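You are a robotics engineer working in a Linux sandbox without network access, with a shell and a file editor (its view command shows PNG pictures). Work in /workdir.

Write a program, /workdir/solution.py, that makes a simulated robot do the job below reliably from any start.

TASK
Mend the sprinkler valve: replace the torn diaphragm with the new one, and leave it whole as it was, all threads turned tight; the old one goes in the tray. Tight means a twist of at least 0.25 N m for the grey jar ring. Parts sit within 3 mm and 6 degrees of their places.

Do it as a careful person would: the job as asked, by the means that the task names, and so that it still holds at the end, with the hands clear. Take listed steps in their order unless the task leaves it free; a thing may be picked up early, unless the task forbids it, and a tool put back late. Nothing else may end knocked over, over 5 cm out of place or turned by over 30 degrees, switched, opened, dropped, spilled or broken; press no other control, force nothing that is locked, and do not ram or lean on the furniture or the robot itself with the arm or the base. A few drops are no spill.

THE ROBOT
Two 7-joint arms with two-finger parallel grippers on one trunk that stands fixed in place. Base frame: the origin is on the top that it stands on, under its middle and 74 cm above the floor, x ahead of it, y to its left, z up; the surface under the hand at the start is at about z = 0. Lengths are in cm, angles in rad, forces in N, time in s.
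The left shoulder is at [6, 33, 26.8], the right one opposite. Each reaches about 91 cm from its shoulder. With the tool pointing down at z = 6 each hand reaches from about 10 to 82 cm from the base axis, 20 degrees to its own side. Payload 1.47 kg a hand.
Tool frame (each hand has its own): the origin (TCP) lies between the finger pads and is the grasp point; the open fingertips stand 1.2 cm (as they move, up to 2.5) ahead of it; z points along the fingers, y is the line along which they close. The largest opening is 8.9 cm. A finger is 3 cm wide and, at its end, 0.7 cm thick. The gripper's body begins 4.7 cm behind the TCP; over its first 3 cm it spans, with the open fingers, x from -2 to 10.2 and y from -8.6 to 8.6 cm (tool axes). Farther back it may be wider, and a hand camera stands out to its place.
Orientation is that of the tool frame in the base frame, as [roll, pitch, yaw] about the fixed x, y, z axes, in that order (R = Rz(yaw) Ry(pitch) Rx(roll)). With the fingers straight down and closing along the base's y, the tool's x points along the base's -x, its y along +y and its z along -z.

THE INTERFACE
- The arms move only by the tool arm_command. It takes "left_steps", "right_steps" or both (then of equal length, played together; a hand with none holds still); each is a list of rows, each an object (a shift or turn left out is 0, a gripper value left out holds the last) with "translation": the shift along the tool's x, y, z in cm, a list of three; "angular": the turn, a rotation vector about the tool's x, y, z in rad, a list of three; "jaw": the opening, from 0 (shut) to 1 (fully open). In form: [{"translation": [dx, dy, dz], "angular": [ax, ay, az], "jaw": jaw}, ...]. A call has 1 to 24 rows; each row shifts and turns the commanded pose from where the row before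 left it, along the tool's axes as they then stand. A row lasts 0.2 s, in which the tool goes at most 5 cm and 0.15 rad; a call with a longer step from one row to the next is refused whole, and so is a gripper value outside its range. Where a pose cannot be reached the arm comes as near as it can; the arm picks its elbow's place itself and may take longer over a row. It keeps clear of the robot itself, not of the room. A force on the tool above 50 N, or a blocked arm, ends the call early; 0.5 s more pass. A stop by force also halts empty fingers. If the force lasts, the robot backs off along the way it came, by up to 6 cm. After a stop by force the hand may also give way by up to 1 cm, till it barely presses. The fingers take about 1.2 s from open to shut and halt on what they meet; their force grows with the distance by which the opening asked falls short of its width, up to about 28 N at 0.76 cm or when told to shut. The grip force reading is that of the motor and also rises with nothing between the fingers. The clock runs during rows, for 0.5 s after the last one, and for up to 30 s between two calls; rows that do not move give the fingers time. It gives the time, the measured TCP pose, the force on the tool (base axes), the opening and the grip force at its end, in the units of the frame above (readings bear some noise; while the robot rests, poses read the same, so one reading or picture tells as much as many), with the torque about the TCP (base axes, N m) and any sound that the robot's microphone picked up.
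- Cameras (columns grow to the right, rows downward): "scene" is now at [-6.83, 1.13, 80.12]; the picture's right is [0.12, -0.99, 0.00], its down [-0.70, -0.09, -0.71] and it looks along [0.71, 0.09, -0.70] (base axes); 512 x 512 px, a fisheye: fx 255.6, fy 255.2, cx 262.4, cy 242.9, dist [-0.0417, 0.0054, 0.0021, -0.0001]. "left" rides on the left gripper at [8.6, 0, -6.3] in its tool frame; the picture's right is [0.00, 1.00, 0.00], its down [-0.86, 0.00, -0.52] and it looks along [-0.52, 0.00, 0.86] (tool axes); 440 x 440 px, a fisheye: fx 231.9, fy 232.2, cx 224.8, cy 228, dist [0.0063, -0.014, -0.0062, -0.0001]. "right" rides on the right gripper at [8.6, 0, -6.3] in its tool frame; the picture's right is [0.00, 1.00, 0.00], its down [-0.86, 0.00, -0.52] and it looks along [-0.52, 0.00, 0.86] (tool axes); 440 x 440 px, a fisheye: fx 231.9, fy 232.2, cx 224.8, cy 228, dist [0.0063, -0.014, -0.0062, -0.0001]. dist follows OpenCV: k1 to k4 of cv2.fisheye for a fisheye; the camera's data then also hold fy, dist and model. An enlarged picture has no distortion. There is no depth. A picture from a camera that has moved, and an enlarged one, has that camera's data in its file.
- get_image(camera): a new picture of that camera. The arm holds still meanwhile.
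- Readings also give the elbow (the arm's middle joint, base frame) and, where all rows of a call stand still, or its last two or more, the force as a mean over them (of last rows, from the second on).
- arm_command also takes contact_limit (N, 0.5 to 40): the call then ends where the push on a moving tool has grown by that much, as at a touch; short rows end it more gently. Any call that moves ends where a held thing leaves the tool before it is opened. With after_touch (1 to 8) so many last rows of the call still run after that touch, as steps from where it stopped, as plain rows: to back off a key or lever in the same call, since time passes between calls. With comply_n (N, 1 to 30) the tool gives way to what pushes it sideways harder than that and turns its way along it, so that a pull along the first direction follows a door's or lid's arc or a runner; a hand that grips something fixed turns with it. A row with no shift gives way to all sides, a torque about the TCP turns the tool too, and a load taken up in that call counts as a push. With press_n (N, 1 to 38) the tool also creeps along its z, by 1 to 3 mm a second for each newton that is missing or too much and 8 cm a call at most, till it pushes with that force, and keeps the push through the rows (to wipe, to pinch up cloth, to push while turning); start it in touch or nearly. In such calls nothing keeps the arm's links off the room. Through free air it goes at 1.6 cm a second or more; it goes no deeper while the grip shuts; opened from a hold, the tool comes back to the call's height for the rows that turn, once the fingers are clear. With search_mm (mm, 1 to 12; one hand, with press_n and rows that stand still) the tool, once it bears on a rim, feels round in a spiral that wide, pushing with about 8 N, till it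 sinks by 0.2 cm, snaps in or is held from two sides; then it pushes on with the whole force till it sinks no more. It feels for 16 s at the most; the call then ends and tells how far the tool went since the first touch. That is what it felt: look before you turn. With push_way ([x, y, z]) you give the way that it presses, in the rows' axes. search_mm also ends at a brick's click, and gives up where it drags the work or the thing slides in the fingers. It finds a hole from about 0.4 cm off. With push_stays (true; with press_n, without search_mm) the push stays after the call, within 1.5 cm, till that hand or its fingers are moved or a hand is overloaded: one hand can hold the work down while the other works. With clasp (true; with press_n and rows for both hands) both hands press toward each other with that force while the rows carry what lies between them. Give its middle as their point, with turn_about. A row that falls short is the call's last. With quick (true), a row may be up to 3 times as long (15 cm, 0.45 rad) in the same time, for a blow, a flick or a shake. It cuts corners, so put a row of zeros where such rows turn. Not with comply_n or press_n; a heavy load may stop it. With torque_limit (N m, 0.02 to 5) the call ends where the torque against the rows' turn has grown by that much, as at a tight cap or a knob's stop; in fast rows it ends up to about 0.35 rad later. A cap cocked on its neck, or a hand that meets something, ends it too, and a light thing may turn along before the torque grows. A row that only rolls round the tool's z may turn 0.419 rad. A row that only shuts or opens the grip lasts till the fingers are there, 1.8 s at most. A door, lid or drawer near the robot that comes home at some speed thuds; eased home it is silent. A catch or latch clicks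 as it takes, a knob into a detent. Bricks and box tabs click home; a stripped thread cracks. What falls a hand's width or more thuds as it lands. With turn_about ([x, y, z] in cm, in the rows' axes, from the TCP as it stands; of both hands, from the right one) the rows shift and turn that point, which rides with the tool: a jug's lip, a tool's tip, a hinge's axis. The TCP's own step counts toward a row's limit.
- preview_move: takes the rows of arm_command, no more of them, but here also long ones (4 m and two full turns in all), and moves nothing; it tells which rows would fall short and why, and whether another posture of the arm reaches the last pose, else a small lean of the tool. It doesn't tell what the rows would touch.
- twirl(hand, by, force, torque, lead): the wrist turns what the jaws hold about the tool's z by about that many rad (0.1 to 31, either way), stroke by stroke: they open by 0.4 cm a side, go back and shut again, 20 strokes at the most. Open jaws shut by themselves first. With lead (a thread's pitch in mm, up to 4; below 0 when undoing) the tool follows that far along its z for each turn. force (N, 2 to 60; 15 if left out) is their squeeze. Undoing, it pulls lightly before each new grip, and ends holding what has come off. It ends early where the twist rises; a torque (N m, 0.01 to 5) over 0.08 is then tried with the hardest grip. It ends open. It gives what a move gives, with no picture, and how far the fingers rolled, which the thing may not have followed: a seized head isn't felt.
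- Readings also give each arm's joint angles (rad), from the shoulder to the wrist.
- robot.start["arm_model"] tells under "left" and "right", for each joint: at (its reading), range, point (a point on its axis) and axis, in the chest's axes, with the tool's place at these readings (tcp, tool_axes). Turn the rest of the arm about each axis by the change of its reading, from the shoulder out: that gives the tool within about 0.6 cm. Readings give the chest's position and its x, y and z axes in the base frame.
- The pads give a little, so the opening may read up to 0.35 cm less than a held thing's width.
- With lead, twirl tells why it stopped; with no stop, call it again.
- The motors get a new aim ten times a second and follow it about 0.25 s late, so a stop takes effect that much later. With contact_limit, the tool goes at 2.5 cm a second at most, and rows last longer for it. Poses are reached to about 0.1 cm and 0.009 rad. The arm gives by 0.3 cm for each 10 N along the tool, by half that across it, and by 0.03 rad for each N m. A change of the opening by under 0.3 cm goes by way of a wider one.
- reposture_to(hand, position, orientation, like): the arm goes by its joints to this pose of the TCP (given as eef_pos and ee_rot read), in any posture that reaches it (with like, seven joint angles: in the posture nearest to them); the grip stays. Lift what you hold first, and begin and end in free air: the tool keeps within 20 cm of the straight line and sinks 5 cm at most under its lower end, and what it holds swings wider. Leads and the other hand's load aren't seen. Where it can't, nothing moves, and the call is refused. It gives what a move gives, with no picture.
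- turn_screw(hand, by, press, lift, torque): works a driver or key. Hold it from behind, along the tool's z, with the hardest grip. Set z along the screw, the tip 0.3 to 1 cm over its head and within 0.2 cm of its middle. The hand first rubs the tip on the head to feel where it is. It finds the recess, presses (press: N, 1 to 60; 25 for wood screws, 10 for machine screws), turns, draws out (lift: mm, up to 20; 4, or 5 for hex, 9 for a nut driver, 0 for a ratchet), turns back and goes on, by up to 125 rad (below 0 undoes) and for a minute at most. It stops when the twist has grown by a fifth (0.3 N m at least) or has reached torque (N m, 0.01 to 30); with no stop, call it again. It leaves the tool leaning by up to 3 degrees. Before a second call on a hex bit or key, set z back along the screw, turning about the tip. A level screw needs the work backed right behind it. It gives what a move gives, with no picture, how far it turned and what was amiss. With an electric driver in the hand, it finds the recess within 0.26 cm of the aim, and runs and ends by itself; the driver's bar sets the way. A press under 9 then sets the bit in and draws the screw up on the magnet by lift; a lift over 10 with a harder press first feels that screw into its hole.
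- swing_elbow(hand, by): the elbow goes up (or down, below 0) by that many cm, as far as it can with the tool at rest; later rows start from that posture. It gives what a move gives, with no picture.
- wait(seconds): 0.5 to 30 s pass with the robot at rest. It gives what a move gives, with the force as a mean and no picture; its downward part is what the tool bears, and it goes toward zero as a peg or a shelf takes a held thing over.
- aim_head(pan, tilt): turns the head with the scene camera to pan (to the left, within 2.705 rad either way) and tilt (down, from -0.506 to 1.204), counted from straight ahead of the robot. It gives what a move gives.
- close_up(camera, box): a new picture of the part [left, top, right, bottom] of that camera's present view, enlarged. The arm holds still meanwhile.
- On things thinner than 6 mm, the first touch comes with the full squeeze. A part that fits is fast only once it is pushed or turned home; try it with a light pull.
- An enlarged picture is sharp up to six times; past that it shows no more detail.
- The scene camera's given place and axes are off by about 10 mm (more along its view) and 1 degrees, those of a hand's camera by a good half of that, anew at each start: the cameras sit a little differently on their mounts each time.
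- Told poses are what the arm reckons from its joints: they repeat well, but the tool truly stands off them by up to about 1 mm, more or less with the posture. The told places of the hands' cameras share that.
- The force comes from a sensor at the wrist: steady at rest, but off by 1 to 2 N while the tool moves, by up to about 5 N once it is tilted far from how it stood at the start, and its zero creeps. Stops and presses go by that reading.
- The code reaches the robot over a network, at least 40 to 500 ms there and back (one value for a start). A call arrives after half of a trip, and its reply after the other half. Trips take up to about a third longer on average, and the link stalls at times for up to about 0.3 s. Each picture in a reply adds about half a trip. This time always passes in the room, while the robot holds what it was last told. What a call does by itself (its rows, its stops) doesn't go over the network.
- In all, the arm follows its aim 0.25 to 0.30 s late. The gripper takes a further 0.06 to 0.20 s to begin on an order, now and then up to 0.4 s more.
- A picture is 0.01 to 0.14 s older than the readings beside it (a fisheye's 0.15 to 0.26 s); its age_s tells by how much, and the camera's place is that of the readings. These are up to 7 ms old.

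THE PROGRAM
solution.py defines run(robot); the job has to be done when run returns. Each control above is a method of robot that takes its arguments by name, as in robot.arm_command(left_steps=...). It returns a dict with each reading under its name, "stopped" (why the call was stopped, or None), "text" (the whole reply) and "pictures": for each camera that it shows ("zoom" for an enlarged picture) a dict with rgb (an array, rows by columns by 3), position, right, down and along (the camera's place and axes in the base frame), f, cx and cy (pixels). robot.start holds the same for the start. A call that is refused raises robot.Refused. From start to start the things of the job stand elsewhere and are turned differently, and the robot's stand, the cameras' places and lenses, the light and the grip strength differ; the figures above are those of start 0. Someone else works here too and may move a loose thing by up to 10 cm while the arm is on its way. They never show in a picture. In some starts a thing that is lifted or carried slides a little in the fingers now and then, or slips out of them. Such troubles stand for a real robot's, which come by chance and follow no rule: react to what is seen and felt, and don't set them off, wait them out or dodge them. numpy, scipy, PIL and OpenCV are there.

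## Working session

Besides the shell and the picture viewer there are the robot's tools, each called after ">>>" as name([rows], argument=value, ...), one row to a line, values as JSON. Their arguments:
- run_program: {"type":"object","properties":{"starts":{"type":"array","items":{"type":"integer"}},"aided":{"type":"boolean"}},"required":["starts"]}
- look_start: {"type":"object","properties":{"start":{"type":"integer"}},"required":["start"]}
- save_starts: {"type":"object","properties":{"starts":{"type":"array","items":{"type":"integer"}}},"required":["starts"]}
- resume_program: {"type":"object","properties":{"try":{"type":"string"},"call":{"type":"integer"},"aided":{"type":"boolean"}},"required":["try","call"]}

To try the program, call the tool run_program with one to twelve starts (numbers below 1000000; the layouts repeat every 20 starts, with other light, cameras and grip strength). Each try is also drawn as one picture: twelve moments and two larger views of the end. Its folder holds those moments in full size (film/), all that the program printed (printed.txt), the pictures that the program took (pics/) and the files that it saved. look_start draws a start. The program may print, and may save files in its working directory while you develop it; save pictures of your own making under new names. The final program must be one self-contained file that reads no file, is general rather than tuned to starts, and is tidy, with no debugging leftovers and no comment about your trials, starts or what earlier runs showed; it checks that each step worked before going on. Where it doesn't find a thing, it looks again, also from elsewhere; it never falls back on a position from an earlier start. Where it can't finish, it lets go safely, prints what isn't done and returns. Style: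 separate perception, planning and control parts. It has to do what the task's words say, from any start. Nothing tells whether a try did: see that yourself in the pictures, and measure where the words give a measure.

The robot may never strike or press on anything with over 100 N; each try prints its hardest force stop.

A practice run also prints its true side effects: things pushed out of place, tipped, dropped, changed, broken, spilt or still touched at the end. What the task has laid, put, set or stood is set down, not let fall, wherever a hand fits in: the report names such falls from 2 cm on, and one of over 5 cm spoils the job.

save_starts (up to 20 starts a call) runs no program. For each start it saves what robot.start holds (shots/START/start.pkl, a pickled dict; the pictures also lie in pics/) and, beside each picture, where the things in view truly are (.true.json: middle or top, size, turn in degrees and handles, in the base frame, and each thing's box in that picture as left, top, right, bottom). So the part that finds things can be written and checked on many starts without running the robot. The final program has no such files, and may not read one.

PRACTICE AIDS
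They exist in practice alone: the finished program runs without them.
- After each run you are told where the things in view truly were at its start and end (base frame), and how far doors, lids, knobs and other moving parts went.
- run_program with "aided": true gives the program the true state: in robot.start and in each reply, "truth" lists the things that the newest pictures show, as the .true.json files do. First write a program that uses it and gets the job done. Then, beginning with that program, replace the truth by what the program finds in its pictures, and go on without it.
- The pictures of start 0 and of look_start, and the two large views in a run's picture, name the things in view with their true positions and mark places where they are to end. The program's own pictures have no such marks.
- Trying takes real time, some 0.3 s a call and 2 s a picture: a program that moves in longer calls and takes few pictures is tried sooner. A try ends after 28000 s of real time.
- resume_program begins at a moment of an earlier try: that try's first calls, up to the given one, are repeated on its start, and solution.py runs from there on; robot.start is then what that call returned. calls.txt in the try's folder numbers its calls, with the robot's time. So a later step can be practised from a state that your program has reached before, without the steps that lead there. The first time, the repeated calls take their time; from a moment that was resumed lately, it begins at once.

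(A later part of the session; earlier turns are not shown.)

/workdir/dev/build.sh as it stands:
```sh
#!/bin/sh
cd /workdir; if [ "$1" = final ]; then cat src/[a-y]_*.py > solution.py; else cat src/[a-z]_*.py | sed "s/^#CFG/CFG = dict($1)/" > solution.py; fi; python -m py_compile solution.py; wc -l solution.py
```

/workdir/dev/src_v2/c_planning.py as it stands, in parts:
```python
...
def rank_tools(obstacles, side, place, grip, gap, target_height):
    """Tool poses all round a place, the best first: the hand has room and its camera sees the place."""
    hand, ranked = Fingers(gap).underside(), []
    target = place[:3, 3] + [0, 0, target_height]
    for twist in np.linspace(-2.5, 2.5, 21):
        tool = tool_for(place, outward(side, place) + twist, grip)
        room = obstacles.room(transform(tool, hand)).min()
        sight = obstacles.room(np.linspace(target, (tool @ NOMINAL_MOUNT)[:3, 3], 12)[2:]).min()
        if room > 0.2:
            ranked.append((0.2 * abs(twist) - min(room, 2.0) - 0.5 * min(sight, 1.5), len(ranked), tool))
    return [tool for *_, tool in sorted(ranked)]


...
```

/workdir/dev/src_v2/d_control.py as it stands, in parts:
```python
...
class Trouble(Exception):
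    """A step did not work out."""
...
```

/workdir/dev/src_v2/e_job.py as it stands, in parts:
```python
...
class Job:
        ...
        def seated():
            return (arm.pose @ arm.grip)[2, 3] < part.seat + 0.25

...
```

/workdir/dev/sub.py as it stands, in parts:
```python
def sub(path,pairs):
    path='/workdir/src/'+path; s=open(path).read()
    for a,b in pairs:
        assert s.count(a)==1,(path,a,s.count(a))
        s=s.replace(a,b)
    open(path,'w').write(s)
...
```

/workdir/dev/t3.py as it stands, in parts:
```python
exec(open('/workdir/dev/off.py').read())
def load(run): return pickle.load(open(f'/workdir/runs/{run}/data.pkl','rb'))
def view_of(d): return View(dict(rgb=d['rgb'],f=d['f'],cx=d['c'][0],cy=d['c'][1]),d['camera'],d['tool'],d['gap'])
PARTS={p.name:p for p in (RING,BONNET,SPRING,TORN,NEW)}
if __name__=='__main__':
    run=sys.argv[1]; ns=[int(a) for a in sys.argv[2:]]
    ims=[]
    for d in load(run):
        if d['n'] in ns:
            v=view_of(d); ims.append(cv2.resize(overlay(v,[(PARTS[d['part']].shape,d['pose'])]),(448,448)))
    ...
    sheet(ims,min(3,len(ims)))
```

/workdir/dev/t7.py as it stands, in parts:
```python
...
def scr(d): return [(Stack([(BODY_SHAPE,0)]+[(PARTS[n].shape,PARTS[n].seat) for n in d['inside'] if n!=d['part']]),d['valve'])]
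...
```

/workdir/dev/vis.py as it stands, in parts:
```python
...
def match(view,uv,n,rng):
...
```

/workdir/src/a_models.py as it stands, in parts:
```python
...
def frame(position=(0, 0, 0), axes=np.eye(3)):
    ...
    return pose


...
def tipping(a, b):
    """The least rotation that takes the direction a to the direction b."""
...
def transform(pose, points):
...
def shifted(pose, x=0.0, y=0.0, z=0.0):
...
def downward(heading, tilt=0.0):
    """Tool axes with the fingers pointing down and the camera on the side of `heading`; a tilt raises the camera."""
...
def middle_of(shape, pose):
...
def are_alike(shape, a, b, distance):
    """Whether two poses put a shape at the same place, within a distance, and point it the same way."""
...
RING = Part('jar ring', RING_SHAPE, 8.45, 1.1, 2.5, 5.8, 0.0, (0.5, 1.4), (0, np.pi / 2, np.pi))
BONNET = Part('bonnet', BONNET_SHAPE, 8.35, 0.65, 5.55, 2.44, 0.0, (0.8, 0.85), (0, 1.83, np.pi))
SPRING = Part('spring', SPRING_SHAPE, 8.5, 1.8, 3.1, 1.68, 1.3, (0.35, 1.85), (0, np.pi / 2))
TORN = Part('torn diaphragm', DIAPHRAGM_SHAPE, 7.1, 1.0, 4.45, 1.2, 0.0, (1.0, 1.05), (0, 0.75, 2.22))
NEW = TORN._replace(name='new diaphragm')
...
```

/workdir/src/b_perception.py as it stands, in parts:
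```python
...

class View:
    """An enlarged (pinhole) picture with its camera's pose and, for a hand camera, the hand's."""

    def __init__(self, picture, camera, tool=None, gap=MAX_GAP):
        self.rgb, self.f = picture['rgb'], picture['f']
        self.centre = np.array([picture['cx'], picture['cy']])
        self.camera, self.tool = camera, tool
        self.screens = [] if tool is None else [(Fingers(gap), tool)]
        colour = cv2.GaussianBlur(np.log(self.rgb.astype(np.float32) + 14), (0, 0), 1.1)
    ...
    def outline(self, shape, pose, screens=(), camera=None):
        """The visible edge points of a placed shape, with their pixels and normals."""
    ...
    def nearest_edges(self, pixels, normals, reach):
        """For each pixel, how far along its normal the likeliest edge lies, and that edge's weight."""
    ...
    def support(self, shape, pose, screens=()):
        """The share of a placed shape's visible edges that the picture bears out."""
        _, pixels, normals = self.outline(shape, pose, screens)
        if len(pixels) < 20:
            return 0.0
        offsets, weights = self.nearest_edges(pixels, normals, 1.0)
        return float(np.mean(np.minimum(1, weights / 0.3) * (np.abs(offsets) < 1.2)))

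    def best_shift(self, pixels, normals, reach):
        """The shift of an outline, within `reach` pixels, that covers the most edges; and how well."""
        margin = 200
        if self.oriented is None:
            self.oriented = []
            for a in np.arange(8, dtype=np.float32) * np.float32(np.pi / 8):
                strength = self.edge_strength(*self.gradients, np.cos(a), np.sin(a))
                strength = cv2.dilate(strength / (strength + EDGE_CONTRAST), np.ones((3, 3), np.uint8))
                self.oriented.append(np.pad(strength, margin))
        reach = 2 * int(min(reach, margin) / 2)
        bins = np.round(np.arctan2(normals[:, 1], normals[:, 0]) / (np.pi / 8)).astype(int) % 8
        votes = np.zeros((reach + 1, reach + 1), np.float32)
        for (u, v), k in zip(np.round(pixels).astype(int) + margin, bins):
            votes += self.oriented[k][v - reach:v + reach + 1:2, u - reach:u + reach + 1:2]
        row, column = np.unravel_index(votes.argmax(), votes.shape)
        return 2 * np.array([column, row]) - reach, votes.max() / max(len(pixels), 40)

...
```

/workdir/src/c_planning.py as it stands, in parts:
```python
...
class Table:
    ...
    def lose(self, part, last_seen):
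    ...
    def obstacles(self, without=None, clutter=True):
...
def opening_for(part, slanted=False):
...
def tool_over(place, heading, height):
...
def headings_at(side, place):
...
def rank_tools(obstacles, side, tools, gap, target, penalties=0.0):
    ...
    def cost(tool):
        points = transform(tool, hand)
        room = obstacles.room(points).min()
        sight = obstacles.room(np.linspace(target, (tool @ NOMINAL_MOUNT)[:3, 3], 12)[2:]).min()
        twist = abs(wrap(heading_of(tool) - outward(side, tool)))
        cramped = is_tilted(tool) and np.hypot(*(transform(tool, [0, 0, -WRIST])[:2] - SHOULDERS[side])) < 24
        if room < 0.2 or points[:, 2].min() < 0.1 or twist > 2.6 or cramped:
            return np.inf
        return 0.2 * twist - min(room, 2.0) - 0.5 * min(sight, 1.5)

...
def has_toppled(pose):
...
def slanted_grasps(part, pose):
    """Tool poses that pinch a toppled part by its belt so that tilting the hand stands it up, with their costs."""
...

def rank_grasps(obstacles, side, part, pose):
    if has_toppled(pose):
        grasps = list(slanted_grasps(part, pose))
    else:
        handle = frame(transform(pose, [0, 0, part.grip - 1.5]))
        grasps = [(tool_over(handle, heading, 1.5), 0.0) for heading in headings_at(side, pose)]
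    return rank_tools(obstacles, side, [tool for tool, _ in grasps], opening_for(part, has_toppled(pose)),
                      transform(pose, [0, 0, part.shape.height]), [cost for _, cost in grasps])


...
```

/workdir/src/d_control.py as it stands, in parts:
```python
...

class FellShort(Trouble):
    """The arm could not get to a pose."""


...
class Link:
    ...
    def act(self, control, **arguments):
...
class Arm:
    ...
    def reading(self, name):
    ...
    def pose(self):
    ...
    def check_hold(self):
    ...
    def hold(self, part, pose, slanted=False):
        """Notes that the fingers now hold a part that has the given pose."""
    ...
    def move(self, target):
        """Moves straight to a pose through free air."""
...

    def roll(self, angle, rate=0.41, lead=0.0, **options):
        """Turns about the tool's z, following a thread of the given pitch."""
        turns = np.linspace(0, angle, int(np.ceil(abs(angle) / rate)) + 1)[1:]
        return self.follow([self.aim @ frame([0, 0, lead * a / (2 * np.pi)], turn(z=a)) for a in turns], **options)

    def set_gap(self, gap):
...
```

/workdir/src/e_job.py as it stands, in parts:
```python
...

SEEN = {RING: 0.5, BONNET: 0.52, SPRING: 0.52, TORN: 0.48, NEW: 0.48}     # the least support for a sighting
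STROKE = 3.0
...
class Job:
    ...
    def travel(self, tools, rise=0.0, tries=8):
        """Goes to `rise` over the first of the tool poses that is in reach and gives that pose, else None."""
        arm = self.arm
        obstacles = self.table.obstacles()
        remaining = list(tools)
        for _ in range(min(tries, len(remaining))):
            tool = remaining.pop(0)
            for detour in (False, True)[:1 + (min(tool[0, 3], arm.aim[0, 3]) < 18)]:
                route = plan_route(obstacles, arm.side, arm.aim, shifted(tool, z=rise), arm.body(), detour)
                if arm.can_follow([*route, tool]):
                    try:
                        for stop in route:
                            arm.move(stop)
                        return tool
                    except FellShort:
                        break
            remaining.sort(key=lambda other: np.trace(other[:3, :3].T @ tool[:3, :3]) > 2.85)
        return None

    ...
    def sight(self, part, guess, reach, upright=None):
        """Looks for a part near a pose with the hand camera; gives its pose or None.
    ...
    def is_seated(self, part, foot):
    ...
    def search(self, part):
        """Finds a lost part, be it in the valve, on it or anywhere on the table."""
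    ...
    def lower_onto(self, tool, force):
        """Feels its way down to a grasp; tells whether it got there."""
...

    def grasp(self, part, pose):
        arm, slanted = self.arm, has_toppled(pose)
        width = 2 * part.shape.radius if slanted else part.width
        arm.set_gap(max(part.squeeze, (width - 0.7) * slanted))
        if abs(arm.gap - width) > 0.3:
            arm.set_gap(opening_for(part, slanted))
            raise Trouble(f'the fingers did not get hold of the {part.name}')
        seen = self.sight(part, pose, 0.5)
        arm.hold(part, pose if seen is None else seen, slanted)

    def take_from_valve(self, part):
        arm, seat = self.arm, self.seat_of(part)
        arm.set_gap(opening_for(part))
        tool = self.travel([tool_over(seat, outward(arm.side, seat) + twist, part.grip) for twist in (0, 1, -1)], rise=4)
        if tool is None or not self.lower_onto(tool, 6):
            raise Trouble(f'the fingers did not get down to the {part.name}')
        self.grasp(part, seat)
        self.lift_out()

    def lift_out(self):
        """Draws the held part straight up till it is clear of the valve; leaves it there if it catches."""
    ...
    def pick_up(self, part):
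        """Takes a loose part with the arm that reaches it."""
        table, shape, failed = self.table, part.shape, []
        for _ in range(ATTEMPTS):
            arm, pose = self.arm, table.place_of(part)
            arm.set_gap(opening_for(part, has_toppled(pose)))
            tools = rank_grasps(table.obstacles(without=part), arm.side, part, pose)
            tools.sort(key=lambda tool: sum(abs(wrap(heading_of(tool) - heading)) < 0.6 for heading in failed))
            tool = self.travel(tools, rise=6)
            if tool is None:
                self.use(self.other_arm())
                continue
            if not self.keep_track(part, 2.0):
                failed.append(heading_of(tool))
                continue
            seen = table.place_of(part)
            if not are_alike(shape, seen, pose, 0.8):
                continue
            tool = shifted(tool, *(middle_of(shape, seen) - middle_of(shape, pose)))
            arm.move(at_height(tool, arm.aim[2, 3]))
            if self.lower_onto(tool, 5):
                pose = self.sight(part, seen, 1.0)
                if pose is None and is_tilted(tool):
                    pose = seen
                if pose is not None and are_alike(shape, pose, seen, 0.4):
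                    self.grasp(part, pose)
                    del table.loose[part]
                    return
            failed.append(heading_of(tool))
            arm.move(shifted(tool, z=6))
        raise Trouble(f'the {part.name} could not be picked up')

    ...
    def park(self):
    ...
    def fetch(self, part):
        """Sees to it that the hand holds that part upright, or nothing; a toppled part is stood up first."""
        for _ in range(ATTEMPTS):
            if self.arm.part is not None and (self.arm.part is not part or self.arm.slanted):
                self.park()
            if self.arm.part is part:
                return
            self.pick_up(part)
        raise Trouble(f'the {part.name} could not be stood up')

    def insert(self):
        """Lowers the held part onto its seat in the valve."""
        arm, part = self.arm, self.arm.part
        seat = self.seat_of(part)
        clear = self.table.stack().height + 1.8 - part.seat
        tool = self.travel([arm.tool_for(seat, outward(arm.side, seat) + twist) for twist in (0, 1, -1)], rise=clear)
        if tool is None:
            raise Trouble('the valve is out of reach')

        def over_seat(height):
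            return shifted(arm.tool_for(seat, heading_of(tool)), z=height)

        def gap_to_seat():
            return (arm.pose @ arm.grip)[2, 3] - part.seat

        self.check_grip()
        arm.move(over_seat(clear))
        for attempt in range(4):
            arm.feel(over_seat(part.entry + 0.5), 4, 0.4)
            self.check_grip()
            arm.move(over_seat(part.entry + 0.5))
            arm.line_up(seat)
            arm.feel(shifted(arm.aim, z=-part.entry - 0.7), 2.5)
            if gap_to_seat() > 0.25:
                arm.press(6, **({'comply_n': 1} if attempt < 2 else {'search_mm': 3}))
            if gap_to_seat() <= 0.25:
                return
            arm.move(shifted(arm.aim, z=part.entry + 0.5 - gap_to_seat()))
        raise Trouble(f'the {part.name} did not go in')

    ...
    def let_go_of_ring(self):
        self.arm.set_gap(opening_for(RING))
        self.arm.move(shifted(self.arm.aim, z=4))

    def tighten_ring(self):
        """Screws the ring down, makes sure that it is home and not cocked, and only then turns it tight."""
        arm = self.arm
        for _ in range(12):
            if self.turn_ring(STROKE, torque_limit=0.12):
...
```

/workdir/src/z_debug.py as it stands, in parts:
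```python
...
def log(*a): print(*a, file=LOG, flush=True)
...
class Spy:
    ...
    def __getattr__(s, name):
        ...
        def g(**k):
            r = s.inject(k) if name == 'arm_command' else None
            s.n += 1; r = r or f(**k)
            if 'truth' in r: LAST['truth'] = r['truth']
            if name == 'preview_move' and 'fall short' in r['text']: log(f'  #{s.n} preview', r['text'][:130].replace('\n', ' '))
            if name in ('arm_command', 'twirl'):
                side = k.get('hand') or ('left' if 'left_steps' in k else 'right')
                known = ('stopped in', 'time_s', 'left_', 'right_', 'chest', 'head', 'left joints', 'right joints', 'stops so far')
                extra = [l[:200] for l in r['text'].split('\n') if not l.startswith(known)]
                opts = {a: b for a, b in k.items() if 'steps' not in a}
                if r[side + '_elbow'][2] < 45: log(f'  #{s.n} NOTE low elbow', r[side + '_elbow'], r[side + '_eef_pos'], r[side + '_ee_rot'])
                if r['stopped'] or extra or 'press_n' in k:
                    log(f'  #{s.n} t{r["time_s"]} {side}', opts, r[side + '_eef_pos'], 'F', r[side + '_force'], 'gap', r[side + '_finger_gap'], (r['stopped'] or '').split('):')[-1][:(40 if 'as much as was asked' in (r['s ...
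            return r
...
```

```bash
cd /workdir && cat > dev/odd.py <<'EOF'
import sys,re,glob
for f in sorted(glob.glob(f'/workdir/runs/{sys.argv[1]}*/log.txt')):
    print('==',f.split('/')[-2]); prev=''; hist=[]
    for l in open(f):
        m=re.search(r' d \[([^\]]*)\]',l); big=m and max(abs(float(x)) for x in m.group(1).split())>(0.25 if 'held' in l else 1.5)
        sup=re.search(r'held .* (askew|slid) (\S+)',l); tilt=re.match(r' +(gap \S+ )?tilt (\S+)',l)
        if (big or (sup and float(sup.group(2))<0.55) or (tilt and abs(float(tilt.group(2)))>5) or any(k in l for k in (' NO ','!!','press_n','left the tool','examine','short','calibrate right','Traceback','Error','NOTE'))) and 'preview' not in l and 'Dropped' not in l:
            print(re.sub(' +',' ',l.rstrip())[:int(sys.argv[2]) if len(sys.argv)>2 else 190])
EOF
for s in 0 1 7 9; do python dev/odd.py 025_start$s; done
```

```text
== 025_start0
NOTE inject drop of jar ring at [27.5 10.98 17.06] tilt 0
 #94 examine [27.61 11.04 9.05] [0.74, 0.77, 0.47, 0.52] [27.69 11. 9.6 ] lean 2 TRUE [27.5, 11.0, 9.5] foot 8.5 tilt 0
NOTE inject drop of jar ring at [37.77 6.4 6.86] tilt 0
 #132 examine [37.59 6.62 0. ] [0.61, 0.6, 0.45, 0.59] [38.02 6.31 1.2 ] lean 2 TRUE [37.8, 6.4, 1.0] foot 0.0 tilt 0
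 #133 examine [27.51 -8.57 0. ] [0.4, 0.33, 0.33, 0.37] [31.16 -9.17 1.17] lean 11 yaw 133 TRUE [37.8, 6.4, 1.0] foot 0.0 tilt 0
NOTE inject drop of bonnet at [27.54 10.99 16.48] tilt 0
 #156 examine [27.61 11.04 8.95] [0.39, 0.84, 0.37, 0.36] [27.68 11.01 11.17] lean 0 TRUE [27.5, 11.0, 11.2] foot 8.3 tilt 0
 #251 sight new diaphragm NO 0.48 [17.67 2.59 0. ] d [0.04 0.03 0. ] lean 0 TRUE [17.6, 2.5, 1.6] foot 0.0 tilt 1
 #260 held new diaphragm askew 0.73 [27.7 11.05 8.36] d [ 0.02 -0.02 0.28] lean 0 TRUE [27.6, 11.0, 9.9] foot 8.3 tilt 1
 #264 t382.7 left {'press_n': 6, 'comply_n': 1} [27.48, 10.98, 11.74] F [-0.7, -0.1, 6.0] gap 1.16
 #354 t501.0 left {'press_n': 6, 'comply_n': 1} [27.52, 10.97, 10.92] F [-0.5, 0.2, 5.7] gap 5.76
== 025_start1
NOTE inject drop of jar ring at [32.5 10.98 17.1 ] tilt 0
 #98 examine [32.44 11.12 9.05] [0.83, 0.83, 0.38, 0.56] [32.51 11.07 9.63] lean 2 TRUE [32.5, 11.0, 9.5] foot 8.5 tilt 0
 #125 held jar ring askew 0.74 [20.5 9.02 6.47] d [-0.1 0. -0.37] lean 1 TRUE [20.5, 8.9, 7.4] foot 6.4 tilt 1
NOTE inject drop of jar ring at [20.49 8.8 6.6 ] tilt 0
 #136 examine [20.99 8.8 0. ] [0.69, 0.72, 0.48, 0.53] [21.08 8.49 1.03] lean 1 TRUE [21.2, 8.4, 1.0] foot 0.0 tilt 0
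 #137 examine [27.98 1.74 0. ] [0.33, 0.33, 0.85, 0.36] [28.91 1.38 0.72] lean 96 yaw -180 TRUE [21.2, 8.4, 1.0] foot 0.0 tilt 0
 #142 sight jar ring NO 0.44 [30.54 1.79 1.15] d [0.64 0.42 0.32] lean 95 yaw -179 TRUE [21.2, 8.4, 1.0] foot 0.0 tilt 0
NOTE inject drop of bonnet at [32.55 11.03 16.43] tilt 0
 #164 examine [32.44 11.12 8.95] [0.54, 0.84, 0.35, 0.39] [32.47 11.17 11.14] lean 0 TRUE [32.5, 11.1, 11.2] foot 8.3 tilt 0
 #368 t629.6 left {'press_n': 6, 'comply_n': 1} [32.49, 11.01, 10.95] F [-0.5, 0.6, 6.6] gap 5.76
== 025_start7
NOTE inject drop of jar ring at [32.38 21.06 17.07] tilt 0
 #94 examine [32.32 21.08 9.05] [0.72, 0.75, 0.4, 0.54] [32.41 21.03 9.67] lean 2 TRUE [32.5, 21.0, 9.5] foot 8.5 tilt 0
NOTE inject drop of jar ring at [20.65 5.96 7.01] tilt 0.68
 #134 examine [24.08 2.75 0. ] [0.69, 0.65, 0.43, 0.49] [24.08 2.53 1.05] lean 3 TRUE [24.2, 2.5, 1.0] foot 0.0 tilt 0
 #135 examine [27.74 15.26 0. ] [0.38, 0.44, 0.86, 0.45] [28.79 11.87 1.19] lean 96 yaw 180 TRUE [24.2, 2.5, 1.0] foot 0.0 tilt 0
 #136 examine [30.31 -2.02 0. ] [0.38, 0.38, 0.79, 0.45] [31.7 -5.09 3.37] lean 86 yaw -109 TRUE [24.2, 2.5, 1.0] foot 0.0 tilt 0
 #138 NOTE low elbow [21.21, 53.1, 42.58] [28.89, 11.86, 24.04] [3.138, 0.0, 3.033]
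 #139 NOTE low elbow [21.69, 53.71, 41.39] [28.92, 11.88, 15.18] [3.136, -0.003, 3.034]
 #141 sight jar ring NO 0.34 [29.57 11.52 1.97] d [-0.21 -0.35 0.67] lean 101 yaw 179 TRUE [24.2, 2.5, 1.0] foot 0.0 tilt 0
 #143 NOTE low elbow [21.3, 53.71, 41.7] [28.85, 11.87, 17.34] [3.138, 0.0, 3.033]
 #146 sight jar ring NO 0.28 [33.06 -4.53 3.51] d [ 1.02 -0.38 0.2 ] lean 87 yaw -110 TRUE [24.2, 2.5, 1.0] foot 0.0 tilt 0
 #155 NOTE low elbow [9.51, 57.21, 43.81] [32.41, 21.04, 17.8] [3.135, -0.003, -0.426]
 #156 NOTE low elbow [10.11, 56.8, 44.18] [32.44, 20.98, 13.82] [3.138, -0.002, -0.428]
 #157 NOTE low elbow [10.02, 56.79, 44.19] [32.44, 20.99, 13.8] [3.138, -0.002, -0.428]
 #160 NOTE low elbow [9.71, 57.1, 43.9] [32.41, 20.98, 17.14] [3.138, -0.002, -0.428]
 #162 NOTE low elbow [9.49, 57.0, 44.0] [32.39, 20.98, 18.04] [3.138, -0.002, -0.428]
 #162 t228.3 left {} [32.39, 20.98, 18.04] F [0.2, -0.4, 0.2] gap 0.0 the held thing left the tool; the commanded pose is now the measured one
 #163 NOTE low elbow [9.49, 57.0, 44.0] [32.39, 20.98, 18.03] [3.138, -0.002, -0.428]
 #165 NOTE low elbow [9.51, 56.79, 44.4] [32.43, 20.96, 24.04] [3.138, -0.004, -0.426]
 #166 NOTE low elbow [9.59, 56.7, 44.41] [32.42, 20.95, 24.01] [3.14, -0.002, -0.428]
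 #169 examine [32.32 21.08 8.95] [0.51, 0.82, 0.41, 0.36] [32.35 21.05 11.09] lean 0 TRUE [32.5, 20.9, 11.2] foot 8.3 tilt 0
 #171 NOTE low elbow [9.4, 56.6, 44.62] [32.35, 21.0, 25.06] [3.138, -0.004, -0.428]
 #172 NOTE low elbow [16.5, 58.49, 38.09] [32.45, 21.06, 25.02] [3.14, 0.0, -1.672]
 #176 NOTE low elbow [16.51, 58.41, 38.1] [32.45, 21.06, 25.02] [3.14, 0.0, -1.668]
 #178 NOTE low elbow [9.59, 56.6, 44.59] [32.4, 21.04, 24.97] [-3.138, 0.0, -0.429]
 #179 NOTE low elbow [9.61, 56.9, 44.19] [32.35, 21.04, 17.8] [-3.138, 0.004, -0.433]
 #180 NOTE low elbow [9.9, 56.6, 44.51] [32.36, 21.09, 13.88] [-3.138, 0.002, -0.433]
 #181 NOTE low elbow [9.9, 56.6, 44.51] [32.36, 21.1, 13.88] [-3.138, 0.002, -0.433]
 #184 NOTE low elbow [9.52, 56.9, 44.09] [32.33, 21.06, 17.21] [-3.138, 0.0, -0.431]
 #186 NOTE low elbow [9.4, 56.9, 44.19] [32.34, 21.05, 18.23] [-3.138, 0.0, -0.431]
NOTE inject drop of bonnet at [40.51 40.43 10.87] tilt 0
 #198 NOTE low elbow [1.58, 57.0, 43.8] [40.48, 40.4, 23.96] [3.14, 0.002, 0.216]
 #201 examine [38.81 40.31 0. ] [0.48, 0.76, 0.47, 0.43] [40.45 40.61 2.84] lean 0 TRUE [40.6, 40.5, 2.9] foot 0.0 tilt 0
 #202 examine [36.72 29.12 0. ] [0.33, 0.31, 0.46, 0.26] [34.59 29.39 1.86] lean 119 yaw 0 TRUE [40.6, 40.5, 2.9] foot 0.0 tilt 0
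 #203 examine [39.83 56.07 0. ] [0.41, 0.31, 0.49, 0.23] [41.47 57.29 3.96] lean 108 yaw -2 TRUE [40.6, 40.5, 2.9] foot 0.0 tilt 0
 #204 examine [34.26 56.04 0. ] [0.27, 0.33, 0.39, 0.29] [30.78 57.84 3.3 ] lean 123 yaw -90 TRUE [40.6, 40.5, 2.9] foot 0.0 tilt 0
 #205 examine [26.13 56.07 0. ] [0.28, 0.25, 0.33, 0.29] [24.12 58.08 2.56] lean 114 yaw -90 TRUE [40.6, 40.5, 2.9] foot 0.0 tilt 0
 #207 NOTE low elbow [5.7, 61.2, 36.41] [40.55, 40.61, 23.98] [-3.138, -0.002, -1.283]
 #208 NOTE low elbow [4.8, 62.01, 33.6] [40.48, 40.59, 16.84] [3.14, 0.002, -1.282]
 #211 NOTE low elbow [4.72, 62.02, 33.57] [40.49, 40.6, 16.83] [-3.14, 0.002, -1.283]
 #213 NOTE low elbow [11.0, 57.7, 42.61] [32.38, 21.01, 16.79] [-3.135, 0.002, -0.428]
 #214 NOTE low elbow [10.91, 57.73, 42.6] [32.41, 21.06, 15.58] [-3.141, 0.0, -0.426]
 #215 NOTE low elbow [11.42, 57.39, 42.99] [32.43, 21.04, 11.58] [-3.141, -0.002, -0.426]
 #216 NOTE low elbow [11.42, 57.39, 42.99] [32.43, 21.04, 11.56] [-3.141, -0.002, -0.426]
 #219 NOTE low elbow [10.91, 57.72, 42.72] [32.4, 21.07, 14.33] [-3.141, -0.002, -0.426]
 #221 NOTE low elbow [10.7, 57.69, 42.68] [32.42, 21.06, 15.37] [-3.141, -0.002, -0.426]
 #222 NOTE low elbow [23.1, 55.9, 35.1] [41.51, 17.89, 15.36] [3.141, -0.004, -2.649]
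 #223 NOTE low elbow [23.31, 56.41, 33.02] [41.46, 17.92, 9.52] [3.14, -0.005, -2.648]
 #226 NOTE low elbow [23.31, 56.41, 33.02] [41.58, 17.96, 9.54] [3.14, -0.005, -2.648]
 #227 NOTE low elbow [23.72, 56.5, 31.4] [41.53, 17.95, 4.07] [-3.14, 0.0, -2.648]
 #228 NOTE low elbow [23.8, 56.5, 31.2] [41.55, 17.93, 3.13] [-3.14, 0.001, -2.648]
 #229 NOTE low elbow [23.8, 56.5, 31.2] [41.55, 17.93, 3.13] [-3.14, 0.001, -2.648]
 #230 NOTE low elbow [23.2, 56.5, 32.89] [41.55, 17.96, 8.13] [-3.138, 0.001, -2.648]
 #233 NOTE low elbow [23.3, 56.51, 32.9] [41.56, 17.96, 8.11] [-3.14, 0.001, -2.648]
 #235 NOTE low elbow [22.9, 55.98, 35.3] [41.48, 17.91, 15.49] [-3.138, 0.001, -2.648]
 #236 NOTE low elbow [10.8, 57.61, 42.91] [32.39, 21.05, 15.51] [-3.138, 0.002, -0.426]
 #237 NOTE low elbow [11.5, 57.19, 43.32] [32.36, 21.01, 11.54] [-3.138, 0.004, -0.429]
 #238 NOTE low elbow [11.5, 57.19, 43.32] [32.36, 21.01, 11.54] [-3.138, 0.004, -0.429]
 #241 NOTE low elbow [11.0, 57.51, 42.91] [32.4, 21.04, 14.42] [-3.138, 0.004, -0.429]
 #243 NOTE low elbow [10.81, 57.19, 43.5] [32.44, 21.04, 24.03] [-3.14, 0.005, -0.429]
 #249 NOTE low elbow [29.19, 37.89, 44.82] [35.75, -3.12, 11.32] [-3.136, -0.002, -1.881]
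 #252 NOTE low elbow [29.2, 37.99, 44.82] [35.77, -2.99, 11.29] [-3.138, -0.002, -1.881]
 #253 NOTE low elbow [30.7, 37.12, 42.91] [35.78, -2.99, 5.79] [-3.138, -0.002, -1.881]
 #254 NOTE low elbow [30.92, 36.9, 42.61] [35.82, -2.93, 4.87] [-3.138, -0.002, -1.881]
 #255 NOTE low elbow [30.99, 36.79, 42.5] [35.82, -3.01, 4.86] [-3.138, -0.002, -1.881]
 #256 NOTE low elbow [29.51, 37.91, 44.39] [35.79, -2.93, 9.89] [-3.135, -0.003, -1.881]
 #267 NOTE low elbow [11.9, 56.38, 44.31] [24.43, 15.58, 23.95] [3.131, -0.005, -0.262]
 #279 NOTE low elbow [11.5, 56.0, 44.91] [24.49, 15.85, 15.12] [-3.136, -0.004, -0.257]
 #280 NOTE low elbow [10.41, 57.31, 43.49] [32.53, 21.06, 15.0] [-3.141, 0.0, -0.424]
 #283 NOTE low elbow [10.19, 57.28, 43.51] [32.34, 21.05, 14.99] [-3.126, -0.012, -0.431]
 #284 NOTE low elbow [10.72, 57.02, 43.71] [32.33, 20.96, 12.85] [-3.126, -0.012, -0.433]
 #287 NOTE low elbow [10.5, 57.09, 43.71] [32.34, 21.08, 12.87] [-3.126, -0.012, -0.422]
 #289 NOTE low elbow [10.5, 57.09, 43.71] [32.34, 21.08, 12.87] [-3.126, -0.012, -0.422]
 #291 NOTE low elbow [10.59, 56.98, 43.7] [32.24, 20.95, 12.86] [-3.126, -0.012, -0.424]
 #293 NOTE low elbow [10.5, 57.1, 43.72] [32.34, 21.06, 12.84] [-3.126, -0.012, -0.423]
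 #295 NOTE low elbow [10.98, 56.9, 43.8] [32.37, 21.05, 11.44] [-3.126, -0.012, -0.424]
 #296 NOTE low elbow [10.98, 56.9, 43.8] [32.37, 21.05, 11.44] [-3.126, -0.012, -0.424]
 #297 NOTE low elbow [10.09, 57.41, 43.28] [32.25, 21.07, 15.46] [-3.126, -0.014, -0.422]
 #300 NOTE low elbow [10.2, 57.31, 43.41] [32.29, 21.06, 15.44] [-3.126, -0.012, -0.424]
 #302 NOTE low elbow [22.91, 55.68, 35.91] [41.6, 17.89, 15.49] [3.136, -0.002, -2.648]
 #303 NOTE low elbow [23.29, 56.19, 33.91] [41.63, 17.88, 9.09] [3.136, -0.002, -2.644]
 #306 NOTE low elbow [22.9, 56.5, 33.8] [41.61, 18.03, 9.06] [-3.135, 0.002, -2.655]
 #307 NOTE low elbow [23.6, 56.4, 31.91] [41.67, 17.97, 2.92] [-3.135, 0.002, -2.653]
 #310 NOTE low elbow [23.6, 56.4, 31.91] [41.66, 17.97, 2.93] [-3.135, 0.002, -2.653]
 #314 NOTE low elbow [22.7, 56.0, 35.69] [41.62, 17.93, 15.12] [-3.135, 0.002, -2.653]
 #315 NOTE low elbow [10.71, 57.28, 43.31] [32.27, 21.01, 15.04] [-3.133, 0.005, -0.424]
 #317 held spring askew 0.71 [32.36 21.03 12.39] d [ 0.06 -0.03 -0.3 ] lean 0 TRUE [32.5, 21.0, 13.4] foot 12.3 tilt 1
 #318 NOTE low elbow [10.37, 57.5, 43.08] [32.33, 21.07, 14.71] [-3.139, -0.007, -0.424]
 #319 NOTE low elbow [10.51, 57.3, 43.4] [32.31, 21.06, 13.47] [-3.138, -0.005, -0.426]
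 #322 NOTE low elbow [10.51, 57.3, 43.4] [32.31, 21.06, 13.45] [-3.138, -0.005, -0.426]
 #324 NOTE low elbow [11.02, 56.99, 43.7] [32.37, 21.06, 11.21] [-3.138, -0.005, -0.426]
 #325 NOTE low elbow [10.9, 57.07, 43.61] [32.33, 21.11, 11.34] [-3.14, -0.007, -0.426]
 #326 NOTE low elbow [10.11, 57.48, 43.2] [32.23, 21.13, 15.19] [-3.138, -0.007, -0.426]
 #329 NOTE low elbow [10.2, 57.5, 43.19] [32.28, 21.12, 15.21] [-3.138, -0.005, -0.426]
 #331 NOTE low elbow [1.41, 56.3, 44.79] [40.56, 40.67, 15.2] [-3.14, 0.004, 0.722]
 #332 NOTE low elbow [2.2, 56.6, 44.59] [40.52, 40.55, 11.58] [-3.14, 0.004, 0.719]
 #335 NOTE low elbow [2.3, 56.6, 44.59] [40.63, 40.55, 11.57] [-3.14, 0.002, 0.721]
 #336 NOTE low elbow [4.7, 57.0, 44.3] [40.63, 40.52, 5.45] [-3.14, 0.002, 0.721]
 #339 NOTE low elbow [4.48, 56.99, 44.3] [40.59, 40.54, 5.47] [3.137, -0.006, 0.721]
 #344 NOTE low elbow [10.01, 57.29, 43.48] [32.37, 20.92, 18.03] [3.138, -0.003, -0.433]
 #347 NOTE low elbow [9.92, 57.29, 43.49] [32.5, 21.06, 17.81] [3.138, -0.004, -0.422]
 #348 NOTE low elbow [10.21, 57.2, 43.6] [32.47, 21.03, 14.91] [3.138, -0.002, -0.422]
 #351 NOTE low elbow [10.21, 57.2, 43.6] [32.47, 21.03, 14.84] [3.136, -0.004, -0.431]
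 #353 NOTE low elbow [10.3, 57.0, 43.81] [32.51, 20.99, 13.76] [3.136, -0.004, -0.431]
 #354 NOTE low elbow [10.3, 57.0, 43.81] [32.52, 20.99, 13.76] [3.136, -0.004, -0.431]
 #355 NOTE low elbow [9.8, 57.28, 43.6] [32.46, 20.99, 17.74] [3.136, -0.005, -0.431]
 #358 NOTE low elbow [9.79, 57.2, 43.7] [32.47, 20.99, 17.73] [3.138, -0.004, -0.431]
 #373 NOTE low elbow [9.62, 57.2, 43.79] [32.38, 21.08, 18.35] [3.14, -0.002, -0.42]
 #376 NOTE low elbow [9.59, 57.28, 43.59] [32.39, 21.05, 18.35] [3.133, -0.005, -0.431]
 #377 NOTE low elbow [10.32, 56.9, 44.01] [32.33, 20.98, 12.45] [3.133, -0.005, -0.431]
 #380 NOTE low elbow [10.21, 56.91, 44.08] [32.46, 21.09, 12.43] [3.133, -0.005, -0.423]
 #382 NOTE low elbow [10.21, 56.91, 44.08] [32.33, 21.0, 12.44] [3.133, -0.005, -0.423]
 #384 NOTE low elbow [10.21, 56.91, 44.08] [32.42, 21.1, 12.42] [3.133, -0.005, -0.423]
 #386 NOTE low elbow [10.21, 56.91, 44.08] [32.41, 21.09, 12.42] [3.133, -0.005, -0.423]
 #388 NOTE low elbow [10.18, 56.8, 44.09] [32.32, 21.0, 12.42] [3.133, -0.005, -0.423]
 #390 NOTE low elbow [10.31, 56.8, 44.21] [32.42, 20.99, 12.41] [3.133, -0.005, -0.423]
 #391 NOTE low elbow [10.52, 56.49, 44.6] [32.4, 21.06, 10.96] [3.135, -0.003, -0.423]
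 #392 NOTE low elbow [10.52, 56.49, 44.6] [32.39, 21.06, 10.95] [3.135, -0.003, -0.423]
 #393 NOTE low elbow [9.49, 57.08, 44.0] [32.34, 21.05, 14.98] [3.133, -0.007, -0.422]
 #396 NOTE low elbow [9.61, 57.01, 44.01] [32.34, 21.06, 14.97] [3.134, -0.003, -0.422]
 #398 NOTE low elbow [9.18, 57.1, 44.11] [32.35, 21.05, 17.47] [3.135, -0.007, -0.422]
 #403 NOTE low elbow [13.2, 58.59, 40.2] [32.44, 20.97, 10.79] [3.138, -0.002, -1.925]
 #404 NOTE low elbow [13.2, 58.6, 40.32] [32.44, 20.97, 10.78] [3.138, 0.0, -1.925]
 #407 NOTE low elbow [13.11, 58.62, 40.2] [32.44, 21.0, 10.63] [3.141, 0.0, -1.929]
 #408 NOTE low elbow [13.11, 58.62, 40.2] [32.44, 21.0, 10.63] [3.141, 0.0, -1.927]
 #411 NOTE low elbow [13.18, 58.58, 40.22] [32.45, 21.02, 10.56] [3.138, 0.0, -1.929]
 #412 NOTE low elbow [13.18, 58.58, 40.22] [32.45, 21.02, 10.55] [3.138, 0.0, -1.927]
 #415 NOTE low elbow [13.28, 58.6, 40.12] [32.43, 21.0, 10.45] [3.14, 0.0, -1.93]
 #416 NOTE low elbow [13.28, 58.6, 40.12] [32.43, 21.0, 10.44] [3.14, 0.0, -1.927]
 #419 NOTE low elbow [13.31, 58.58, 40.09] [32.44, 21.0, 10.38] [3.142, 0.002, -1.921]
 #420 NOTE low elbow [13.31, 58.58, 40.09] [32.44, 21.0, 10.38] [3.142, 0.002, -1.921]
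 #423 NOTE low elbow [13.31, 58.61, 40.0] [32.44, 21.03, 10.25] [-3.142, 0.002, -1.927]
 #424 NOTE low elbow [13.31, 58.61, 40.0] [32.44, 21.03, 10.24] [-3.142, 0.002, -1.927]
== 025_start9
NOTE inject drop of jar ring at [32.53 5.95 17.02] tilt 0
 #93 examine [32.42 6.08 9.05] [0.79, 0.8, 0.33, 0.51] [32.47 6.04 9.55] lean 1 TRUE [32.5, 6.0, 9.5] foot 8.5 tilt 0
NOTE inject drop of jar ring at [20.48 5.82 6.99] tilt 0
 #131 examine [19.7 6.39 0. ] [0.7, 0.69, 0.38, 0.57] [19.94 6.02 1.04] lean 1 TRUE [20.0, 6.0, 1.0] foot 0.0 tilt 0
NOTE inject drop of bonnet at [32.58 6.05 16.4 ] tilt 0
 #154 examine [32.42 6.08 8.95] [0.51, 0.83, 0.32, 0.36] [32.44 6.06 11.21] lean 0 TRUE [32.5, 6.0, 11.2] foot 8.3 tilt 0
 #249 sight new diaphragm NO 0.46 [38.73 -7.3 0. ] d [-0.02 0.05 0. ] lean 0 TRUE [38.8, -7.5, 1.6] foot 0.0 tilt 1
 #284 sight spring NO 0.21 [43.56 1.67 -0. ] d [ 0.54 1.7 -0. ] lean 0
 #290 sight spring NO 0.2 [43.76 1.33 0. ] d [0.73 1.36 0. ] lean 0
 #297 examine [45.09 -9.72 0. ] [0.83, 0.56, 0.45] [45.09 -9.74 0.54] lean 10 yaw 53 TRUE [45.3, -9.5, 1.1] foot 0.0 tilt 0
```

```bash
cd /workdir && sed -i "s/if r\[side + '_elbow'\]\[2\] < 45: log/if r[side + '_elbow'][2] < min(45, LAST['elbow'] - 2): LAST['elbow'] = r[side + '_elbow'][2]; log/" src/z_debug.py && cat > dev/t10.py <<'EOF'
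exec(open('/workdir/dev/t7.py').read().split("def job")[0])
def parts_of(view,shape,pose,screens):
    _,px,n=view.outline(shape,pose,screens)
    if len(px)<20: return 0,0,0
    o,w=view.nearest_edges(px,n,1.0); s=np.minimum(1,w/0.3)*(np.abs(o)<1.2)
    b=np.round(np.arctan2(n[:,1],n[:,0])/(np.pi/4)).astype(int)%4
    cnt=np.bincount(b,minlength=4); tot=np.bincount(b,s,4)
    W=np.einsum('i,ij,ik->jk',s,n,n)
    return s.mean(), np.mean(tot/np.maximum(cnt,8)), 2*np.linalg.eigvalsh(W)[0]/len(s)
def job(a):
    run,d=a; part=PARTS[d['part']]; v=view_of(d)
    t=[t for t in d['truth'] or [] if d['part'].split()[0] in t['name'] and d['part'].split()[-1] in t['name']]
    ok=None if not t else np.linalg.norm(middle_of(part.shape,d['pose'])[:2]-t[0]['centre'][:2])<0.7
    return d['part'],ok,d['held'],*parts_of(v,part.shape,d['pose'],scr(d)),run,d['n']
if __name__=='__main__':
    runs=[r.split('/')[-1] for r in sorted(glob.glob('/workdir/runs/02[35]_*'))]
    with Pool(8) as p: out=p.map(job,[(r,d) for r in runs for d in load(r)])
    for n in PARTS:
        for ok in (True,False):
            o=np.array([x[3:6] for x in out if x[0]==n and x[1]==ok])
            if len(o): print(n,ok,len(o),*[np.percentile(o[:,k],[0,5,50] if ok else [50,90,100]).round(2) for k in range(3)])
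EOF
python dev/t10.py
```

```text
jar ring True 182 [0.36 0.6  0.75] [0.36 0.58 0.74] [0.27 0.44 0.6 ]
jar ring False 7 [0.44 0.86 0.86] [0.38 0.5  0.53] [0.1  0.24 0.27]
bonnet True 165 [0.52 0.6  0.83] [0.53 0.6  0.84] [0.44 0.53 0.7 ]
bonnet False 4 [0.42 0.48 0.49] [0.25 0.34 0.36] [0.1  0.14 0.16]
spring True 147 [0.53 0.62 0.74] [0.48 0.59 0.69] [0.29 0.34 0.41]
torn diaphragm True 56 [0.47 0.55 0.67] [0.5  0.55 0.67] [0.39 0.42 0.55]
new diaphragm True 96 [0.44 0.5  0.71] [0.45 0.52 0.72] [0.35 0.41 0.61]
```

```bash
cd /workdir && python - <<'EOF'
exec(open('dev/sub.py').read())
sub('b_perception.py',[
('''        """The share of a placed shape's visible edges that the picture bears out."""''','''        """The share of a placed shape's visible edges that the picture bears out; all directions count alike."""'''),
('''        return float(np.mean(np.minimum(1, weights / 0.3) * (np.abs(offsets) < 1.2)))
''','''        found = np.minimum(1, weights / 0.3) * (np.abs(offsets) < 1.2)
        bins = direction_bins(normals, 4)
        return float(np.mean(np.bincount(bins, found, 4) / np.maximum(8, np.bincount(bins, minlength=4))))
'''),
('''        bins = np.round(np.arctan2(normals[:, 1], normals[:, 0]) / (np.pi / 8)).astype(int) % 8
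''',''),
('''zip(np.round(pixels).astype(int) + margin, bins):''','''zip(np.round(pixels).astype(int) + margin, direction_bins(normals, 8)):'''),
('''class View:''','''def direction_bins(normals, count):
    return np.round(np.arctan2(normals[:, 1], normals[:, 0]) * count / np.pi).astype(int) % count


class View:'''),
])
sub('c_planning.py',[
("if room < 0.2 or points[:, 2].min() < 0.1 or twist > 2.6 or cramped:","if room < 0.2 or twist > 2.6 or cramped:"),
('''        points = transform(tool, hand)
        room = obstacles.room(points).min()
''','''        room = obstacles.room(transform(tool, hand)).min()
'''),
("return 0.2 * twist - min(room, 2.0)","return 0.1 * twist ** 2 + 0.1 * twist - min(room, 2.0)"),
('''def rank_grasps(obstacles, side, part, pose):
    if has_toppled(pose):
        grasps = list(slanted_grasps(part, pose))
    else:
        handle = frame(transform(pose, [0, 0, part.grip - 1.5]))
        grasps = [(tool_over(handle, heading, 1.5), 0.0) for heading in headings_at(side, pose)]
''','''def plain_grasps(side, part, pose):
    """Tool poses in line with a part that stands about upright, with the fingers closing level; they cost nothing."""
    for heading in headings_at(side, pose):
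        axes = tipping([0, 0, 1], pose[:3, 2]) @ downward(heading)
        if abs(axes[2, 1]) < 0.12:
            yield frame(transform(pose, [0, 0, part.grip]), axes), 0.0


def rank_grasps(obstacles, side, part, pose):
    grasps = list(slanted_grasps(part, pose) if has_toppled(pose) else plain_grasps(side, part, pose))
'''),
])
sub('d_control.py',[
('''    def roll(self, angle''','''    def keep_elbow_up(self):
        """Swings the elbow back up if it has sunk, which would bring the forearm near the table."""
        if self.reading('elbow')[2] < LOW_ELBOW:
            self.link.act('swing_elbow', hand=self.side, by=15)
            self.check_hold()

    def roll(self, angle'''),
('''class FellShort''','''LOW_ELBOW = 45.0


class FellShort'''),
])
sub('e_job.py',[
("SEEN = {RING: 0.5, BONNET: 0.52, SPRING: 0.52, TORN: 0.48, NEW: 0.48} ","SEEN = {RING: 0.5, BONNET: 0.5, SPRING: 0.47, TORN: 0.45, NEW: 0.45} "),
('''                            arm.move(stop)
''','''                            arm.keep_elbow_up()
                            arm.move(stop)
'''),
('''        if tool is None or not self.lower_onto(tool, 6):
            raise Trouble(f'the fingers did not get down to the {part.name}')
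        self.grasp(part, seat)
        self.lift_out()
''','''        if tool is None:
            raise Trouble('the valve is out of reach')
        if not (self.lower_onto(tool, 6) and self.grasp(part, seat)):
            self.check_seat(part)
            raise Trouble(f'the fingers did not get hold of the {part.name}')
        self.lift_out()
'''),
('''    def grasp(self, part, pose):
''','''    def grasp(self, part, pose):
        """Shuts the fingers on a part; tells whether they hold it."""
'''),
('''            arm.set_gap(opening_for(part, slanted))
            raise Trouble(f'the fingers did not get hold of the {part.name}')
        seen = self.sight(part, pose, 0.5)
        arm.hold(part, pose if seen is None else seen, slanted)
''','''            arm.set_gap(opening_for(part, slanted))
            return False
        seen = self.sight(part, pose, 0.5)
        arm.hold(part, pose if seen is None else seen, slanted)
        return True

    def check_seat(self, part):
        """Lifts the open hand off a part in the valve and makes sure that the part is seated."""
        self.arm.move(shifted(self.arm.aim, z=4))
        if not self.is_seated(part, part.seat):
            self.table.lose(part, self.arm.valve)
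            raise Trouble(f'the {part.name} is not seated')
'''),
('''                if pose is not None and are_alike(shape, pose, seen, 0.4):
                    self.grasp(part, pose)
''','''                if pose is not None and are_alike(shape, pose, seen, 0.4) and self.grasp(part, pose):
'''),
('''        self.arm.move(shifted(self.arm.aim, z=4))
        if not self.is_seated(part, part.seat):
            self.table.lose(part, self.arm.valve)
            raise Trouble(f'the {part.name} is not seated')

    def remaining''','''        self.check_seat(part)

    def remaining'''),
('''        raise Trouble(f'the {part.name} did not go in')''','''        self.park()
        raise Trouble(f'the {part.name} did not go in')'''),
])
EOF
dev/build.sh "p=0.15,drops=3,tilt=0.8,seed=1,parts=['bonnet','spring'],tilts=(0.7,0.95)"
```

```text
1774 solution.py
```

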